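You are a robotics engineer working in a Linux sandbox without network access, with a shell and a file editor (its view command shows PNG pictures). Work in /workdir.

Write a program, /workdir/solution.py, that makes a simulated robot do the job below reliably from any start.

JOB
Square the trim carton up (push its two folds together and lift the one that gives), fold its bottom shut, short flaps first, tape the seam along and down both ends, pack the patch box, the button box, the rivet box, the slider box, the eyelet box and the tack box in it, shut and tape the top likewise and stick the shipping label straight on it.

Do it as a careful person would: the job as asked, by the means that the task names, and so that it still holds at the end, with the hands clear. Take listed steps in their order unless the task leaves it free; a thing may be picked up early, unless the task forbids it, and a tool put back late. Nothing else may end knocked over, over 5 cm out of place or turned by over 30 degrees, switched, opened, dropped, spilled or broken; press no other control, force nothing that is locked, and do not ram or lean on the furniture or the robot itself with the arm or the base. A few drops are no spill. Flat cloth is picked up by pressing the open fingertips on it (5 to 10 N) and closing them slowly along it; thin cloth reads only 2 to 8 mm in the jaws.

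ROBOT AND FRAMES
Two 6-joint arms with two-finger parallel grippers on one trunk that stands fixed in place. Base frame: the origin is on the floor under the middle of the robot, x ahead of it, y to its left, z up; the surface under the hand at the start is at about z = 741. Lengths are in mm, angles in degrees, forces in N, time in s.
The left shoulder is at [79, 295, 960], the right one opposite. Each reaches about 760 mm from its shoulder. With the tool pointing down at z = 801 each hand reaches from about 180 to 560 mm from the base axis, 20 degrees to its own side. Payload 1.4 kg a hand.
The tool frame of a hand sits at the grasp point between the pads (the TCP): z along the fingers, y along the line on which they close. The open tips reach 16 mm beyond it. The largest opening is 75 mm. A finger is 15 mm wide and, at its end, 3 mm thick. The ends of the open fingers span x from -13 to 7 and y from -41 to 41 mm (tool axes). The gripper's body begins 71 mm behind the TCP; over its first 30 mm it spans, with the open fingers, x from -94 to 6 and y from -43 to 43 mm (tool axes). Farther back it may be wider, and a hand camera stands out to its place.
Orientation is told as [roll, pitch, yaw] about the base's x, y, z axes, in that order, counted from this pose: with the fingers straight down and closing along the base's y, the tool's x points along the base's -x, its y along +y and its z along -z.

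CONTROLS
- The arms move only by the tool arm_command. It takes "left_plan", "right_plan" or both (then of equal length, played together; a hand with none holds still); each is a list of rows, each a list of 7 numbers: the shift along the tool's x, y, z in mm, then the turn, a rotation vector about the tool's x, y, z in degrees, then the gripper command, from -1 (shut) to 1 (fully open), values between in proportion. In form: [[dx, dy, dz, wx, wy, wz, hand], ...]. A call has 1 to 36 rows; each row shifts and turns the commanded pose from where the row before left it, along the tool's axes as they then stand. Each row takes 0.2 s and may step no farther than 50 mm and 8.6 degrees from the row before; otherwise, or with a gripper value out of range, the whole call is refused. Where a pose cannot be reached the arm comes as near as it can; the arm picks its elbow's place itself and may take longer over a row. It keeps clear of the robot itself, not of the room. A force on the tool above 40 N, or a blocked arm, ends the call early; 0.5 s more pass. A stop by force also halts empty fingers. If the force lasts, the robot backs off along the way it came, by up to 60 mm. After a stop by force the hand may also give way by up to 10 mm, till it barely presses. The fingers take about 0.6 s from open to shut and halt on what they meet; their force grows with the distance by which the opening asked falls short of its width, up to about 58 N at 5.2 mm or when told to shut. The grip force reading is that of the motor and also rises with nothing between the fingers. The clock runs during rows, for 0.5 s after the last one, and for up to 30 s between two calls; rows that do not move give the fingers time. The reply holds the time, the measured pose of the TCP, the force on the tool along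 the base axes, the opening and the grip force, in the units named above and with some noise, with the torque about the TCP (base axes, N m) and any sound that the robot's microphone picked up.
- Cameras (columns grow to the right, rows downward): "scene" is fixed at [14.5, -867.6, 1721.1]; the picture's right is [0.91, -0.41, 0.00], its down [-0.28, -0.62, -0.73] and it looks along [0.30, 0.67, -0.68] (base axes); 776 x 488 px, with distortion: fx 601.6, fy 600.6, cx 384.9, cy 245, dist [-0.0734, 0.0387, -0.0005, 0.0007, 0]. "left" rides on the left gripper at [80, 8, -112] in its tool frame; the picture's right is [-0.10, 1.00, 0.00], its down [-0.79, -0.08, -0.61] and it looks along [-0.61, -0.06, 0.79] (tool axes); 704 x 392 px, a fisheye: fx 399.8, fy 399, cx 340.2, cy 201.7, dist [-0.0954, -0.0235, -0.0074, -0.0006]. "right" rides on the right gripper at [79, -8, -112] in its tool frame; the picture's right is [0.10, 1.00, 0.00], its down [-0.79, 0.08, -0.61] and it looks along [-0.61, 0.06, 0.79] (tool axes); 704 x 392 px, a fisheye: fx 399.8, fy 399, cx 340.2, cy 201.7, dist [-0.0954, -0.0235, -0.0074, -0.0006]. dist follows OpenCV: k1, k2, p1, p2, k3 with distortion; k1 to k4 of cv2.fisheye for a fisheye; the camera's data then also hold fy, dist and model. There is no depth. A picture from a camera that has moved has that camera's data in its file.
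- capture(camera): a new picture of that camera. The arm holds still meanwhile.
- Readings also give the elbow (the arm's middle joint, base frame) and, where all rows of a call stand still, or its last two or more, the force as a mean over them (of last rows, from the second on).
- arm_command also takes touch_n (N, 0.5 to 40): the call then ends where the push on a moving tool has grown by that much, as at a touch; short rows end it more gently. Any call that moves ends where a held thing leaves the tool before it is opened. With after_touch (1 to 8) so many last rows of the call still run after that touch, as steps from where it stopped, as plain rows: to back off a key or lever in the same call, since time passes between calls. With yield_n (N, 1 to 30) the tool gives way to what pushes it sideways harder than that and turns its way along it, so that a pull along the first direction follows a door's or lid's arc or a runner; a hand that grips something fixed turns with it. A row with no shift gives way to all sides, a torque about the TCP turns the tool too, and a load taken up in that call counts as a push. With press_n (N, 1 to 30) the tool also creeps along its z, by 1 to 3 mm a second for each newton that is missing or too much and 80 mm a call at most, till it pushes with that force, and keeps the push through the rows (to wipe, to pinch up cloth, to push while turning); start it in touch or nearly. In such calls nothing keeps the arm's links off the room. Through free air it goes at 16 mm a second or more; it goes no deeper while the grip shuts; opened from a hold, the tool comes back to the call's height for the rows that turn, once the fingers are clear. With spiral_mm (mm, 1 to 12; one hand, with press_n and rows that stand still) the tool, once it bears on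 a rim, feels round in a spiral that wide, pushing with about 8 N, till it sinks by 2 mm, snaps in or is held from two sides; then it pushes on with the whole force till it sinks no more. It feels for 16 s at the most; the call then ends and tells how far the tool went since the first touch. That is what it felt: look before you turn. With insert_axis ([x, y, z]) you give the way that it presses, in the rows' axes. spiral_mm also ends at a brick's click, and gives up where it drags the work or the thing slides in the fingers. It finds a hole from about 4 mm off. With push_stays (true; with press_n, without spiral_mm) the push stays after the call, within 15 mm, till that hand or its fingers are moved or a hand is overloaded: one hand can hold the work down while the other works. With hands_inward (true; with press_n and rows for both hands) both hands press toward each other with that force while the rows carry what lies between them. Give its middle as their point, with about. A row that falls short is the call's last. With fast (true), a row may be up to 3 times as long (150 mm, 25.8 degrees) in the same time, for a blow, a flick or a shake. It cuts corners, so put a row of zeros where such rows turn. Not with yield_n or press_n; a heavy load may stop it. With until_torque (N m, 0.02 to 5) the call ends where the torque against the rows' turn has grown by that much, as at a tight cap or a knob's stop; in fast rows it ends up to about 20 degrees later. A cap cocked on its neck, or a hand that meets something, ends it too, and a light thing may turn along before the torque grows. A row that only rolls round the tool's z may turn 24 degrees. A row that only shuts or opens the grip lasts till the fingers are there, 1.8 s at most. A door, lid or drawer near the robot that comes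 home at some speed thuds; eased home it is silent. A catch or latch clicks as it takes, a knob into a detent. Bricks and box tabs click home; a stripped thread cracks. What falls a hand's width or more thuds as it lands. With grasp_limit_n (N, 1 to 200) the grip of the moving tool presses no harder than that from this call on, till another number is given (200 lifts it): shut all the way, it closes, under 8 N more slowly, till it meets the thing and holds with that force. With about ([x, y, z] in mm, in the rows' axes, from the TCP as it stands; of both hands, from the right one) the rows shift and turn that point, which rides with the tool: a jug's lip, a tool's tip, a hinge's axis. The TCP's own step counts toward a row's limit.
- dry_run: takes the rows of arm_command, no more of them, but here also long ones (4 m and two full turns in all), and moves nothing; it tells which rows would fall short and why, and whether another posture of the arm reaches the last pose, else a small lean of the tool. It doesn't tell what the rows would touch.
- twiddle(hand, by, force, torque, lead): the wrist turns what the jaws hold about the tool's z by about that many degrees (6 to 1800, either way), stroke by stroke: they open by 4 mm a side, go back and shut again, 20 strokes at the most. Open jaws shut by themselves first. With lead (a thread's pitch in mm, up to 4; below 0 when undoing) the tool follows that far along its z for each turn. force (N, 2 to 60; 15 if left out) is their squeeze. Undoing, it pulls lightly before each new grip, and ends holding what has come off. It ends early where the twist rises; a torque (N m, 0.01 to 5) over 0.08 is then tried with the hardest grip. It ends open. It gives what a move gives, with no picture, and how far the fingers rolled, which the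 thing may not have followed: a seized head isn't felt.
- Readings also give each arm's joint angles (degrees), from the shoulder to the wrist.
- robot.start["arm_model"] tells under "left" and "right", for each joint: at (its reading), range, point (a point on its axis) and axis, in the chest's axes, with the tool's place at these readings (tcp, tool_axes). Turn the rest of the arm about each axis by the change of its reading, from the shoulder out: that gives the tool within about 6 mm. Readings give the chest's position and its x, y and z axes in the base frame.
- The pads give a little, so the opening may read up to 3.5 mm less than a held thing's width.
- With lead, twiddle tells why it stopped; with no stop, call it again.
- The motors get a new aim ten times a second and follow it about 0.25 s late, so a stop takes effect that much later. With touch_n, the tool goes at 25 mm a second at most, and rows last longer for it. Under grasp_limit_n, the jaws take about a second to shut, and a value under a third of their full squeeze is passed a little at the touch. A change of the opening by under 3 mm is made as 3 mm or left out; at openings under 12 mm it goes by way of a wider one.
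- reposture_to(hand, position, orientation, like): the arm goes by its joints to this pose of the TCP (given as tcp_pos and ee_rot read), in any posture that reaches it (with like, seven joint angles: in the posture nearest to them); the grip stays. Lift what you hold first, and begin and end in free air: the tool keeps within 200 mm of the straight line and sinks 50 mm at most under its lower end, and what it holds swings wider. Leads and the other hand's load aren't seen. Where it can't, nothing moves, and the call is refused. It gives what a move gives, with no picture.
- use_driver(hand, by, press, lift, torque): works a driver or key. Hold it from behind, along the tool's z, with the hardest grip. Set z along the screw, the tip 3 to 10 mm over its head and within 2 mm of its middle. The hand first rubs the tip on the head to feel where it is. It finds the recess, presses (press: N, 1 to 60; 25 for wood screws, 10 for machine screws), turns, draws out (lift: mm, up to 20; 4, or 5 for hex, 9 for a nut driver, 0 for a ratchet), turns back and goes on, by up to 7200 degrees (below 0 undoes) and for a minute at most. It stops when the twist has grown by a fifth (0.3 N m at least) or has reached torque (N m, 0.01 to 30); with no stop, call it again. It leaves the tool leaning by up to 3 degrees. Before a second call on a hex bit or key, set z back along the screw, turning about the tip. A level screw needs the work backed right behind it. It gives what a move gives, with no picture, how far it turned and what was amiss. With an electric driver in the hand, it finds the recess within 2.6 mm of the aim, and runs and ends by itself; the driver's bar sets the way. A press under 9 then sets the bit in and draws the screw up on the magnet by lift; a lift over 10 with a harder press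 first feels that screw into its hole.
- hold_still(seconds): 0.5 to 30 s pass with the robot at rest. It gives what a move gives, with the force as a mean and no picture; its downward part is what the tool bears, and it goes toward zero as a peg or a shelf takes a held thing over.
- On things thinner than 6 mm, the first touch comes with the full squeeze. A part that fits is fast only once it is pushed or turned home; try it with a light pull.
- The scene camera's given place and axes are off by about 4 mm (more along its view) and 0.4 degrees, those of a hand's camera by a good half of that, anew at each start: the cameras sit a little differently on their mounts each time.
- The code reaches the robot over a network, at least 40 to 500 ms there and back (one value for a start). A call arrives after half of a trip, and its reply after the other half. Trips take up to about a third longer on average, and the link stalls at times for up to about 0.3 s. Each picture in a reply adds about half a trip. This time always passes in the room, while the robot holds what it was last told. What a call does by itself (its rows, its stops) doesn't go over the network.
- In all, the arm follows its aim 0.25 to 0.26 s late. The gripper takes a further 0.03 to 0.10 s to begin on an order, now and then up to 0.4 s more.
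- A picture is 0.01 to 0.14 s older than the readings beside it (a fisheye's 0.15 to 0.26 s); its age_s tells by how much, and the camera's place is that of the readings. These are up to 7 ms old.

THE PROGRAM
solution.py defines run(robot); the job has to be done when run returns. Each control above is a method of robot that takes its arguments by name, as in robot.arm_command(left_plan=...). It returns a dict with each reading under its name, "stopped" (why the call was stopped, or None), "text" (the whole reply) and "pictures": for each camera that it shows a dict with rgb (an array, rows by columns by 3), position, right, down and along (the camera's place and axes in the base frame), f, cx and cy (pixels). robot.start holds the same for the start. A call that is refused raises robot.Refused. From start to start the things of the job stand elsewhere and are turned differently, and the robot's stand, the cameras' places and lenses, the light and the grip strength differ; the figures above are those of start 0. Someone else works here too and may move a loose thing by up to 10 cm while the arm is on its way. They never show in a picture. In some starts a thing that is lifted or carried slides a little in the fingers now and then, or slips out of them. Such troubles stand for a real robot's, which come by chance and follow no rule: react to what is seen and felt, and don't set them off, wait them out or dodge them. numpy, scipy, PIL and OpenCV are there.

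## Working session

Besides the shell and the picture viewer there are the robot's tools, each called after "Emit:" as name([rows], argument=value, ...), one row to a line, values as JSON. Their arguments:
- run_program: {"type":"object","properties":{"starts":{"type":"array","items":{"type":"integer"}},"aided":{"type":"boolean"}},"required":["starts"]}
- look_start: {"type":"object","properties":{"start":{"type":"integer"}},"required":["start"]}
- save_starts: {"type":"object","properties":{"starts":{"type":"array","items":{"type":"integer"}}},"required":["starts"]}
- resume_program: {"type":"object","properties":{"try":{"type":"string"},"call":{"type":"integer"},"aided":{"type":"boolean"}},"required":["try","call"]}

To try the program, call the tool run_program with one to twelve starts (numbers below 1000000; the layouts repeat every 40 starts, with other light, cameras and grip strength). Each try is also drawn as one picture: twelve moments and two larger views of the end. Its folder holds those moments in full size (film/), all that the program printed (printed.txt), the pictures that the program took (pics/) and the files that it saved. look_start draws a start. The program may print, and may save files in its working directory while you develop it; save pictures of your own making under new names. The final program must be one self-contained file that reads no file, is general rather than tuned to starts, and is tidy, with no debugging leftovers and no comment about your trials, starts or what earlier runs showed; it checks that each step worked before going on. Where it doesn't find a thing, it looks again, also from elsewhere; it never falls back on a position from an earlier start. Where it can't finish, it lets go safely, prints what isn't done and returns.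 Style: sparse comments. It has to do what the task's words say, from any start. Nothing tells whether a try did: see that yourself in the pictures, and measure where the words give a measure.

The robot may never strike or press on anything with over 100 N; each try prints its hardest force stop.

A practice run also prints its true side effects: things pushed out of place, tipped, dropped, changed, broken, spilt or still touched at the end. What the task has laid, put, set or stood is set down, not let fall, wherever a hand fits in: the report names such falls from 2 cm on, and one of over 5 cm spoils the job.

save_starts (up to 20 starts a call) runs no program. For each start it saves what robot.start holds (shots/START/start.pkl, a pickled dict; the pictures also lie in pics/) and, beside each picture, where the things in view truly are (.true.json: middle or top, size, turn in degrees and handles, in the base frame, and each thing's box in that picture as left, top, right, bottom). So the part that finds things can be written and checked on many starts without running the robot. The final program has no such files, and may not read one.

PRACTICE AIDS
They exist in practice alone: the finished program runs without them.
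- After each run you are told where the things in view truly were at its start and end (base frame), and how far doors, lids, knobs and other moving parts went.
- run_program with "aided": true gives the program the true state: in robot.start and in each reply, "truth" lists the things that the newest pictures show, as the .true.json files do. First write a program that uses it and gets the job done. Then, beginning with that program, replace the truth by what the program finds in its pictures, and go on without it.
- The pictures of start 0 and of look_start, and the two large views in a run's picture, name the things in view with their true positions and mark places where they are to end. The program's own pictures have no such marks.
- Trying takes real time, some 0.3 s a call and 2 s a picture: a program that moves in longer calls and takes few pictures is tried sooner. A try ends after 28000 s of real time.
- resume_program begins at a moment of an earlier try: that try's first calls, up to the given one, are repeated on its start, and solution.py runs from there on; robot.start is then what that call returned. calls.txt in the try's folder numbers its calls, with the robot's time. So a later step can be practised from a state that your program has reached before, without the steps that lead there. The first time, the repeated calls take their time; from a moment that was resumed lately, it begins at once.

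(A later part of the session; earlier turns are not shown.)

```bash
cd /workdir && ls && wc -l src/* devlib.py mk.py t1.py && cat src/a_math.py src/b_arms.py
```

```text
allmock.sh
base.py
bot0.py
c1.py
c2.py
c3.py
c4.py
c5.py
c6.py
c7.py
c8.py
c9.py
crop.py
dev.py
dev2.py
devlib.py
geo.py
h1.py
h2.py
k10.py
k11.py
k12.py
k13.py
k14.py
k15.py
k16.py
k17.py
k18.py
k19.py
k20.py
k21.py
k22.py
k23.py
k24.py
k25.py
k26.py
k27.py
k28.py
k29.py
k9.py
last.sh
lastpic.sh
lg.sh
mk.py
mont.py
old
pics
r1.py
report.sh
runs
shots
sm.sh
solution.py
src
start0
t1.py
t2.py
t3.py
tmp
vw.py
   203 src/a_math.py
   320 src/b_arms.py
    99 src/b_shapes.py
    69 src/c_calib.py
   444 src/d_see.py
   186 src/e_grips.py
   368 src/f_job.py
   124 src/g_tape.py
   199 src/h_boxes.py
    82 src/i_label.py
    41 src/z_run.py
   200 devlib.py
    94 mk.py
     3 t1.py
  2432 total
import itertools
import math
import re
from contextlib import contextmanager, suppress
from functools import partial

import cv2
import numpy as np
from scipy.optimize import least_squares
from scipy.spatial.distance import cdist
from scipy.spatial.transform import Rotation as Rot

R_DOWN = np.diag([-1.0, 1.0, -1.0])
EX, EY, EZ = np.eye(3)
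SIDES = ("left", "right")
OTHER = {"left": "right", "right": "left"}
SIGN = {"left": 1, "right": -1}
TABLE = 741.0
OPEN, SHUT = 1.0, -1.0


class Failed(Exception):
    pass


def cos(deg):
    return math.cos(math.radians(deg))


def sin(deg):
    return math.sin(math.radians(deg))


def norm(v):
    return float(np.linalg.norm(v))


def V(*a):
    return np.array(a, float)


def unit(v):
    v = np.asarray(v, float)
    return v / np.linalg.norm(v)


def turn(axis, deg):
    return Rot.from_rotvec(unit(axis) * math.radians(deg)).as_matrix()


def rz(deg):
    return turn(EZ, deg)


def rpy(r, p, y):
    return Rot.from_euler("xyz", [r, p, y], degrees=True).as_matrix() @ R_DOWN


def to_rpy(R):
    return Rot.from_matrix(R @ R_DOWN.T).as_euler("xyz", degrees=True)


def rotvec(R):
    return np.degrees(Rot.from_matrix(R).as_rotvec())


def from_rotvec(w):
    return Rot.from_rotvec(np.radians(w)).as_matrix()


def axes(z, x):
    """Tool orientation with fingers along z and the camera side toward x."""
    z = unit(z)
    x = unit(np.asarray(x, float) - z * np.dot(x, z))
    return np.column_stack([x, np.cross(z, x), z])


def wrap(a, period=360.0):
    return (a + period / 2) % period - period / 2


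class Kin:
    """Forward and inverse kinematics of one arm, base frame."""
    J = [0, 1, 3, 4, 5, 6]

    def __init__(self, model, chest):
        self.at = np.array(model["at"])[self.J]
        self.lim = np.array(model["range"])[self.J]
        self.pt = np.array(model["point"])[self.J] + chest
        self.ax = np.array([unit(model["axis"][j]) for j in self.J])
        self.tcp = np.array(model["tcp"]) + chest
        self.R0 = Rot.from_matrix(np.array(model["tool_axes"]).T).as_matrix()
        self.K = [np.array([[0, -a[2], a[1]], [a[2], 0, -a[0]], [-a[1], a[0], 0]]) for a in self.ax]
        self.base = np.zeros(3)
        self.sign = np.sign(self.pt[0, 1])

    def chain(self, q):
        R, t = np.eye(3), self.base
        pts, axs = [], []
        for i in range(6):
            pts.append(R @ self.pt[i] + t)
            axs.append(R @ self.ax[i])
            a = math.radians(q[i] - self.at[i])
            Ri = np.eye(3) + math.sin(a) * self.K[i] + (1 - math.cos(a)) * self.K[i] @ self.K[i]
            t = t + R @ (self.pt[i] - Ri @ self.pt[i])
            R = R @ Ri
        return R @ self.tcp + t, R @ self.R0, np.array(pts), np.array(axs)

    def jac(self, q):
        p, R, pts, axs = self.chain(q)
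        return p, R, np.vstack([np.cross(axs, p - pts).T, axs.T])

    def rough(self, p, R):
        """The elbow-up joint angles in closed form, whatever the joints' limits; None if the pose is too far."""
        x, y, z = p + R @ V(-43.7, 0, -166.5) - self.base - V(*self.pt[0, :2], self.pt[1, 2])
        forward, sideways = V(x, y, 0) / math.hypot(x, y), V(-y, x, 0) / math.hypot(x, y)
        pitch = math.atan2(R[:, 2] @ forward, R[2, 2]) % (2 * math.pi)
        x, z = math.hypot(x, y) - 20 - 73.9 * math.sin(pitch), z - 73.9 * math.cos(pitch)
        bend = (x * x + z * z - 264.05 ** 2 - 252.2 ** 2) / (2 * 264.05 * 252.2)
        if abs(bend) > 0.999:
            return None
        bend = math.acos(bend)
        shoulder = math.atan2(x, z) - math.atan2(252.2 * math.sin(bend), 264.05 + 252.2 * math.cos(bend))
        axis = EZ * math.sin(pitch) - forward * math.cos(pitch)
        q = np.degrees([-self.sign * math.atan2(forward[1], forward[0]), shoulder, bend, pitch - shoulder - bend,
                        math.acos(np.clip(-self.sign * R[:, 2] @ sideways, -1, 1)), self.sign * math.atan2(-R[:, 1] @ axis, -R[:, 0] @ axis)])
        return wrap(q + V(0, 0, 13.74, -13.74, 0, 0))

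    def ik(self, p, R, q, n=40):
        q = np.array(q, float)
        W = V(1, 1, 1, 200, 200, 200)
        for _ in range(n):
            pc, Rc, J = self.jac(q)
            e = np.r_[p - pc, Rot.from_matrix(R @ Rc.T).as_rotvec()] * W
            if np.abs(e).max() < 0.05:
                break
            J = J * W[:, None]
            dq = np.degrees(np.linalg.solve(J.T @ J + 50 * np.eye(6), J.T @ e))
            q = np.clip(q + dq * min(1, 25 / np.abs(dq).max()), self.lim[:, 0], self.lim[:, 1])
        return q, float(np.linalg.norm(e))

    def sag(self, q):
        """How far the links and gears give under their own weight, in degrees a joint."""
        p, R, pts, axs = self.chain(q)
        masses = ((1.3, (pts[1] + pts[2]) / 2), (1.0, (pts[2] + pts[3]) / 2), (0.45, (pts[3] + pts[4]) / 2), (0.35, pts[5]),
                  (0.7, p + R @ V(-35, 0, -90)))
        torque = np.zeros(6)
        for j, (mass, at) in enumerate(masses, 2):
            arm = at - pts[:j]
            torque[:j] += (axs[:j, 1] * arm[:, 0] - axs[:j, 0] * arm[:, 1]) * mass * 0.00981
        return V(0, 0.07, 0, 0.34, 0.55, 0) * torque + V(0, -0.08, 0.13, 0.13, 0.1, 0) * np.tanh(torque / 0.05)

    def margin(self, q):
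        return float(np.minimum(q - self.lim[:, 0], self.lim[:, 1] - q).min())


class Cam:
    """One picture with its camera model; R's columns are right, down, along."""

    def __init__(self, pic):
        self.rgb = np.asarray(pic["rgb"])
        self.p = np.array(pic["position"], float)
        self.R = Rot.from_matrix(np.column_stack([pic["right"], pic["down"], pic["along"]])).as_matrix()
        self.f = V(pic["f"], pic.get("fy", pic["f"]))
        self.c = V(pic["cx"], pic["cy"])
        self.k = np.array(pic["dist"], float)
        self.fish = pic["model"] == "fisheye"
        self.h, self.w = self.rgb.shape[:2]

    def local(self, X):
        k = self.k
        if self.fish:
            r = np.hypot(X[..., 0], X[..., 1]) + 1e-9
            t = np.arctan2(r, X[..., 2])
            t2 = np.minimum(t, 1.25) ** 2
            d = t * (1 + t2 * (k[0] + t2 * (k[1] + t2 * (k[2] + t2 * k[3]))))
            return X[..., :2] * (d / r)[..., None] * self.f + self.c
        z = np.maximum(X[..., 2], 1.0)
        x, y = X[..., 0] / z, X[..., 1] / z
        r2 = np.minimum(x * x + y * y, 1.5)
        s = 1 + r2 * (k[0] + r2 * (k[1] + r2 * k[4]))
        u = x * s + 2 * k[2] * x * y + k[3] * (r2 + 2 * x * x)
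        v = y * s + k[2] * (r2 + 2 * y * y) + 2 * k[3] * x * y
        return np.stack([u, v], -1) * self.f + self.c

    def project(self, P):
        return self.local((np.asarray(P, float) - self.p) @ self.R)

    def rays(self, uv):
        uv = np.asarray(uv, float)
        K = np.array([[self.f[0], 0, self.c[0]], [0, self.f[1], self.c[1]], [0, 0, 1]])
        fn = cv2.fisheye.undistortPoints if self.fish else cv2.undistortPoints
        xy = fn(uv.reshape(-1, 1, 2), K, self.k).reshape(uv.shape)
        d = np.concatenate([xy, np.ones(xy.shape[:-1] + (1,))], -1) @ self.R.T
        return d / np.linalg.norm(d, axis=-1, keepdims=True)

    def hit(self, uv, z):
        d = self.rays(uv)
        return self.p + d * ((z - self.p[2]) / d[..., 2])[..., None]

    def sample(self, P, img=None):
        uv = self.project(P).astype(np.float32)
        return cv2.remap(self.rgb if img is None else img, uv[..., 0], uv[..., 1], cv2.INTER_LINEAR)


# ---------------------------------------------------------------- arms

STIFFNESS = V(80, 80, 80, 10, 10, 10) * 1000
FRICTION = V(0.6, 1.0, 1.0, 0.25, 0.15, 0.15) * 1000
SLACK = V(0.25, 0.62, 0.2, 0.2, 0.25, 0.25)
PLAY = V(-0.45, -0.05, -0.03, -0.06, -0.03, -0.14)
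PARK = V(-60, 10, 85, 60, 90, 0)
TIP = V(-3, 0, 16)


def block(centre, half, R=np.eye(3)):
    return np.asarray(centre, float), R, np.asarray(half, float)


def back(pose, by, *grip):
    return (pose[0] - pose[1][:, 2] * by, pose[1], *grip)


def raised(pose, by):
    return (pose[0] + EZ * by, *pose[1:])


def opening(width):
    return min(OPEN, width / 37.5 - 1)


def hand_spheres(width):
    """Rows of x, y, z and radius that cover the hand, in its tool frame."""
    S = []
    for z in (13, -3, -20, -38, -57):
        thick = 1.5 + (16 - z) * 0.155
        for x in np.linspace(6 - thick * 1.3, -10 - (16 - z) * 0.93, 2 + (16 - z) // 22):
            S += [(x, s * (width / 2 + thick), z, thick) for s in (1, -1)]
    S += [(x, y, -86, 16) for x in np.linspace(-80, -8, 4) for y in (-29, 0, 29)]
    S += [(-44, 0, z, 42) for z in (-130, -165)]
    S += [(25, 0, -110, 12), (50, 0, -115, 12), (87, 0, -121, 34)]
    return np.array(S, float)


class Arms:
    """Moves the arms in true coordinates; a pose is (position, rotation[, grip])."""

    def __init__(self, robot):
        self.robot = robot
        self.last = robot.start
        chest = np.array(robot.start["chest position"])
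        self.nominal, self.kin = ({s: Kin(robot.start["arm_model"][s], chest) for s in SIDES} for _ in range(2))
        self.sent = {s: self.reading(s) for s in SIDES}
        self.grip = {s: opening(self.width(s)) for s in SIDES}
        self.slack = {s: np.zeros(6) for s in SIDES}
        self.holds, self.load, self.weight, self.gain = {}, {}, {}, {}
        for s in SIDES:
            self.release(s)
        self.room = {"table": [block((700, 0, TABLE - 100), (560, 1500, 100))],
                     "fixed": [block((42, 0, 765), (123, 430, 100)), block((960, 0, 1000), (100, 900, 300)), block((-48, 0, 1200), (45, 45, 400))]}
        self.correct({s: np.zeros(15) for s in SIDES})

    @contextmanager
    def supposing(self, grip, *without):
        """For planning: the fingers stand at grip, and some things don't count as obstacles."""
        room, grips = self.room, self.grip
        self.room, self.grip = {name: group for name, group in room.items() if name not in without}, dict.fromkeys(SIDES, grip)
        try:
            yield
        finally:
            self.room, self.grip = room, grips

    def correct(self, errors):
        self.error = errors
        for s, e in errors.items():
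            self.kin[s].base, self.kin[s].lim = e[6:9], self.nominal[s].lim + e[:6, None] + V(2, -2)
        self.cmd = {s: self.kin[s].chain(self.aim(s))[:2] for s in SIDES}

    def reading(self, s):
        return np.array(self.last[s + "_tcp_pos"], float), rpy(*self.last[s + "_ee_rot"])

    def width(self, s):
        return self.last[s + "_grip_width"]

    def motors(self, s, pose):
        return self.nominal[s].ik(*pose, np.array(self.last[s + "_joint angles"])[Kin.J])[0]

    def droop(self, s, q):
        """How far the motors give under what the hand carries."""
        weight, point = self.weight[s]
        return np.degrees(-weight * self.lever(s, q, point)[2] / STIFFNESS) if weight else 0.0

    def true(self, s, motors):
        q = motors + self.error[s][:6]
        return q + self.kin[s].sag(q)

    def aim(self, s):
        q = self.true(s, self.motors(s, self.sent[s]))
        return q + self.droop(s, q)

    def q(self, s):
        motors = self.motors(s, self.reading(s))
        return self.true(s, motors) + PLAY * (self.motors(s, self.sent[s]) - motors)

    def pose(self, s):
        return self.kin[s].chain(self.q(s))[:2]

    def point(self, s, point):
        p, R = self.pose(s)
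        return p + R @ point

    def solve(self, s, p, R):
        """Joint angles for a pose, or None."""
        q = self.kin[s].rough(p, R)
        if q is None or self.kin[s].margin(q) < -0.5:
            return None
        q, miss = self.kin[s].ik(p, R, q)
        return q if miss < 0.5 else None

    def ease(self, s, poses, floor=-99):
        """The least room, in the joints and around the arm, along a row of poses; gives up at floor."""
        qs = [self.kin[s].rough(*pose[:2]) for pose in poses]
        least = min(-99 if q is None else min(self.kin[s].margin(q), q[2] - 22) for q in qs)
        for q in qs:
            if least > floor:
                least = min(least, 2 * self.clearance({OTHER[s]: PARK, s: q}, [s]))
        return least

    def easiest(self, s, options, enough=99):
        """Of (choice, poses) pairs, the room and the choice of the first with enough room, else of the one with most."""
        best = -99, None
        for choice, poses in options:
            room = self.ease(s, poses, best[0]) if best[0] < enough else -99
            if room > best[0]:
                best = room, choice
        return best

    def lever(self, s, q, point):
        _, R, J = self.kin[s].jac(q)
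        return J[:3] + np.cross(J[3:].T, R @ point).T

    def force(self, s, point):
        """The force that the hand exerts at a point of the tool, from how far the joints lag."""
        q = self.true(s, self.motors(s, self.reading(s)))
        torque = STIFFNESS * np.radians(self.aim(s) - q)
        return np.linalg.lstsq(self.lever(s, q, point).T / FRICTION[:, None], torque / FRICTION, rcond=None)[0]

    def bend(self, s, pose, force, point):
        """The command that brings the soft arm to a pose while it exerts a force there."""
        q = self.solve(s, pose[0], pose[1])
        if q is None:
            raise Failed("a pose is out of reach")
        kin = self.kin[s]
        q = np.clip(q + np.degrees(self.lever(s, q, point).T @ force / STIFFNESS), kin.lim[:, 0] + 1, kin.lim[:, 1] - 1)
        return (*kin.chain(q)[:2], *pose[2:])

    def play(self, paths, **options):
        """Sends one row for each pose."""
        orders = {s: [] for s in paths}
        for s, path in paths.items():
            q = self.aim(s)
            for p, R, _ in path:
                before, (q, miss) = q, self.kin[s].ik(p, R, q)
                if miss > 1.5:
                    raise Failed("a pose is out of reach")
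                self.slack[s] = np.clip(self.slack[s] + q - before, -SLACK, SLACK)
                orders[s].append(self.nominal[s].chain(q - self.error[s][:6] - self.kin[s].sag(q) - self.droop(s, q))[:2])
        first = 0
        while first < max(map(len, paths.values())):
            plans = {s + "_plan": [] for s in paths}
            for s, path in paths.items():
                for (p, R), (*pose, grip) in zip(orders[s][first:first + 36], path[first:first + 36]):
                    p0, R0 = self.sent[s]
                    row = np.r_[R0.T @ (p - p0), rotvec(R0.T @ R)]
                    row *= min(1, 49.5 / (norm(row[:3]) + 1e-9), 8.5 / (norm(row[3:]) + 1e-9)) * (norm(row) > 0.2)
                    plans[s + "_plan"].append([*row.tolist(), float(np.clip(grip, SHUT, OPEN))])
                    self.sent[s] = p0 + R0 @ row[:3], R0 @ from_rotvec(row[3:])
                    self.cmd[s], self.grip[s] = tuple(pose), grip
            self.last = self.robot.arm_command(**plans, **options)
            stopped = self.last["stopped"] or ("held back" if "would meet" in self.last["text"] else "")
            if stopped:
                self.sent.update({s: self.reading(s) for s in SIDES if s in paths or s in stopped})
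                self.correct(self.error)
            slipped = re.search(r"row (\d+) \((\w+) hand\): the held thing left", stopped)
            for s, width in self.holds.items():
                if width is not None and (self.width(s) < width - 7 or slipped and slipped[2] == s):
                    self.release(s)
                    raise Failed("a held thing slipped out of the fingers")
            if stopped and not slipped:
                raise Failed("an arm was stopped")
            first += max(int(slipped[1]) - 1, 0) if slipped else 36

    def release(self, s):
        self.holds[s], self.load[s], self.weight[s] = None, np.zeros((0, 4)), (0.0, np.zeros(3))

    def go(self, step=30, rows=1, **options):
        """Straight lines through the poses given under left and right, in step with each other."""
        ways = {s: options.pop(s) for s in SIDES if s in options}
        ways = {s: w if isinstance(w, list) else [w] for s, w in ways.items()}
        at = {s: (*self.cmd[s], self.grip[s]) for s in ways}
        paths = {s: [] for s in ways}
        for k in range(max(map(len, ways.values()))):
            to = {s: (*w[min(k, len(w) - 1)], at[s][2])[:3] for s, w in ways.items()}
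            spin = {s: rotvec(at[s][1].T @ to[s][1]) for s in ways}
            n = max([rows] + [math.ceil(max(norm(to[s][0] - at[s][0]) / step, norm(spin[s]) / min(8, step / 2))) for s in ways])
            for s in ways:
                paths[s] += [(at[s][0] + (to[s][0] - at[s][0]) * i / n, at[s][1] @ from_rotvec(spin[s] * i / n), to[s][2])
                             for i in range(1, n + 1)]
            at = to
        self.play(paths, **options)

    def reach(self, s, pose, tries=1, step=15, tolerance=1.5):
        """Goes straight to a pose, making up for each joint's lag and friction; returns by how much it was missed."""
        goal = self.solve(s, pose[0], pose[1])
        if goal is None:
            raise Failed("a pose is out of reach")
        for _ in range(tries):
            way = goal - self.q(s)
            lead = (SLACK * np.clip(way / 0.3, -1, 1) - self.slack[s]) * (way * self.slack[s] < 0.5 * SLACK * np.abs(way)) * (np.abs(way) > 0.12)
            order = goal + np.clip(self.aim(s) - self.q(s) + 0.8 * lead, -3, 3)
            self.go(step=step, rows=2, **{s: (*self.kin[s].chain(order)[:2], *pose[2:])})
            miss = self.pose(s)[0] - pose[0]
            if norm(miss) < tolerance:
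                break
        return miss

    def jaws(self, s, grip, **options):
        self.go(rows=3, **{s: (*self.cmd[s], grip)}, **options)
        return self.width(s)

    def spheres(self, s, q):
        p, R, joints, axs = self.kin[s].chain(q)
        hand = np.vstack([hand_spheres(37.5 * (self.grip[s] + 1)), self.load[s]])
        links = np.vstack([joints[4] + axs[4] * 22, (joints[3] + joints[4]) / 2, np.linspace(joints[3], joints[2], 7),
                           np.linspace(joints[2], joints[1], 5)[1:], [joints[0] + EZ * z for z in (-10, -70)]])
        return np.vstack([hand[:, :3] @ R.T + p, links]), np.r_[hand[:, 3], np.full(len(links), 38)]

    def clearance(self, qs, moving):
        boxes = [b for group in self.room.values() for b in group]
        centre, turned, half = (np.array(a) for a in zip(*boxes))
        body = {s: self.spheres(s, q) for s, q in qs.items()}
        (P, r), (Q, t) = body["left"], body["right"]
        least = (cdist(P, Q) - r[:, None] - t).min() - 20
        for s in moving:
            P, r = body[s]
            outside = np.abs(np.einsum("bpi,bij->bpj", P[:-2] - centre[:, None], turned)) - half[:, None]
            least = min(least, (np.linalg.norm(np.maximum(outside, 0), axis=2) - r[:-2]).min(),
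                        (cdist(P[:-13], P[-6:]) - r[:-13, None] - r[-6:]).min())
        return least

    def route(self, goals, margin, tries):
        """A smooth curve in joint space that keeps clear of the room and the other arm."""
        now = {s: self.aim(s) for s in SIDES}
        ends = [self.clearance(now, goals), self.clearance({**now, **goals}, goals)]
        if ends[1] < 0:
            return None
        rng = np.random.default_rng(0)
        for attempt in range(tries):
            spread = V(22, 14, 22, 35, 35, 30) * min(1.5, attempt / 30)
            knots = {s: np.array([now[s], *np.clip([now[s] + (q - now[s]) * f + rng.normal(size=6) * spread for f in (1 / 3, 2 / 3)],
                                                  self.kin[s].lim[:, 0] + 4, self.kin[s].lim[:, 1] - 4), q]) for s, q in goals.items()}

            def curve(t, knots=knots):
                return {s: V((1 - t) ** 3, 3 * t * (1 - t) ** 2, 3 * t * t * (1 - t), t ** 3) @ k for s, k in knots.items()}

            if all(self.clearance({**now, **curve(t)}, goals) >= min(margin, ends[0] - 3 + 100 * t, ends[1] - 3 + 100 * (1 - t))
                   for t in (np.arange(1, 37) * 17 % 37) / 37):
                return curve
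        return None

    def travel(self, speed=1.0, margin=28, grip=None, still=0, **targets):
        """Moves through free air to poses or joint angles; a new grip is taken on the way."""
        goals = {s: t if isinstance(t, np.ndarray) else self.solve(s, t[0], t[1]) for s, t in targets.items()}
        if any(q is None for q in goals.values()):
            raise Failed("a pose is out of reach")
        grips = {s: self.grip[s] if grip is None else grip[s] if isinstance(grip, dict) else grip for s in goals}
        self.grip.update({s: max(self.grip[s], g) for s, g in grips.items()})
        curve = self.route(goals, margin, 150 if len(goals) > 1 else 500)
        if curve is None and len(goals) > 1:
            for s, q in goals.items():
                self.travel(speed, margin, grips[s], still, **{s: q})
            return
        curve = curve or self.route(goals, margin / 2, 500)
        if curve is None:
            raise Failed("no free way for the arm")
        fine = np.linspace(0, 1, 41)
        poses = [[self.kin[s].chain(q)[:2] for s, q in curve(t).items()] for t in fine]
        length = np.cumsum([0] + [1e-6 + max(max(norm(b[0] - a[0]) / 44, norm(rotvec(a[1].T @ b[1])) / 7.5) for a, b in zip(*pair))
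                                  for pair in zip(poses, poses[1:])])
        pace = np.ones(math.ceil(length[-1] / speed) + 1)
        pace[[0, -1]] = 0.5
        times = np.r_[np.interp(np.cumsum(pace) / pace.sum() * length[-1], length, fine), np.ones(still)]
        self.play({s: [(*self.kin[s].chain(curve(t)[s])[:2], grips[s]) for t in times] for s in goals})
        # The summed-up rows drift from the robot's own aim; free air shows by how much.
        for s in goals:
            if not self.weight[s][0]:
                summed = self.motors(s, self.sent[s])
                drift = self.motors(s, self.reading(s)) + self.slack[s] - summed
                note("WARN drift %s %s" % (s, drift) if np.abs(drift).max() > 1.5 else "")
                self.sent[s] = self.nominal[s].chain(summed + drift * (1 if np.abs(drift).max() > 2 else 0.2))[:2]
        self.correct(self.error)

    def picture(self, camera):
        reply = self.robot.capture(camera=camera)
        self.last = {**self.last, **reply}
        cam = Cam(reply["pictures"][camera])
        if camera in SIDES:
            p, R = self.reading(camera)
            cam.side, cam.joints, cam.gain = camera, self.q(camera) - self.error[camera][:6], self.gain.get(camera)
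            cam.mount = R.T @ (cam.p - p), R.T @ cam.R
            cam.p, cam.R = camera_pose(self.nominal[camera], cam, self.error[camera])
        cam.robot = np.vstack([np.column_stack(self.spheres(s, self.q(s))) for s in SIDES if s != camera])
        return cam

    def gaze(self, s, eye, at, spin=0):
        """Joint angles that put a hand camera at eye, with the point at above the fingertips in its picture."""
        R = turn(at - eye, spin) @ axes(at - eye, EZ * (at - eye)[2]) @ turn(EY, 22)
        return self.solve(s, eye - R @ V(80, 8 * SIGN[s], -112), R)


def camera_pose(kin, cam, error):
    p, R = kin.chain(cam.joints + error[:6])[:2]
    return p + error[6:9] + R @ (cam.mount[0] + error[9:12]), R @ from_rotvec(error[12:]) @ cam.mount[1]
```

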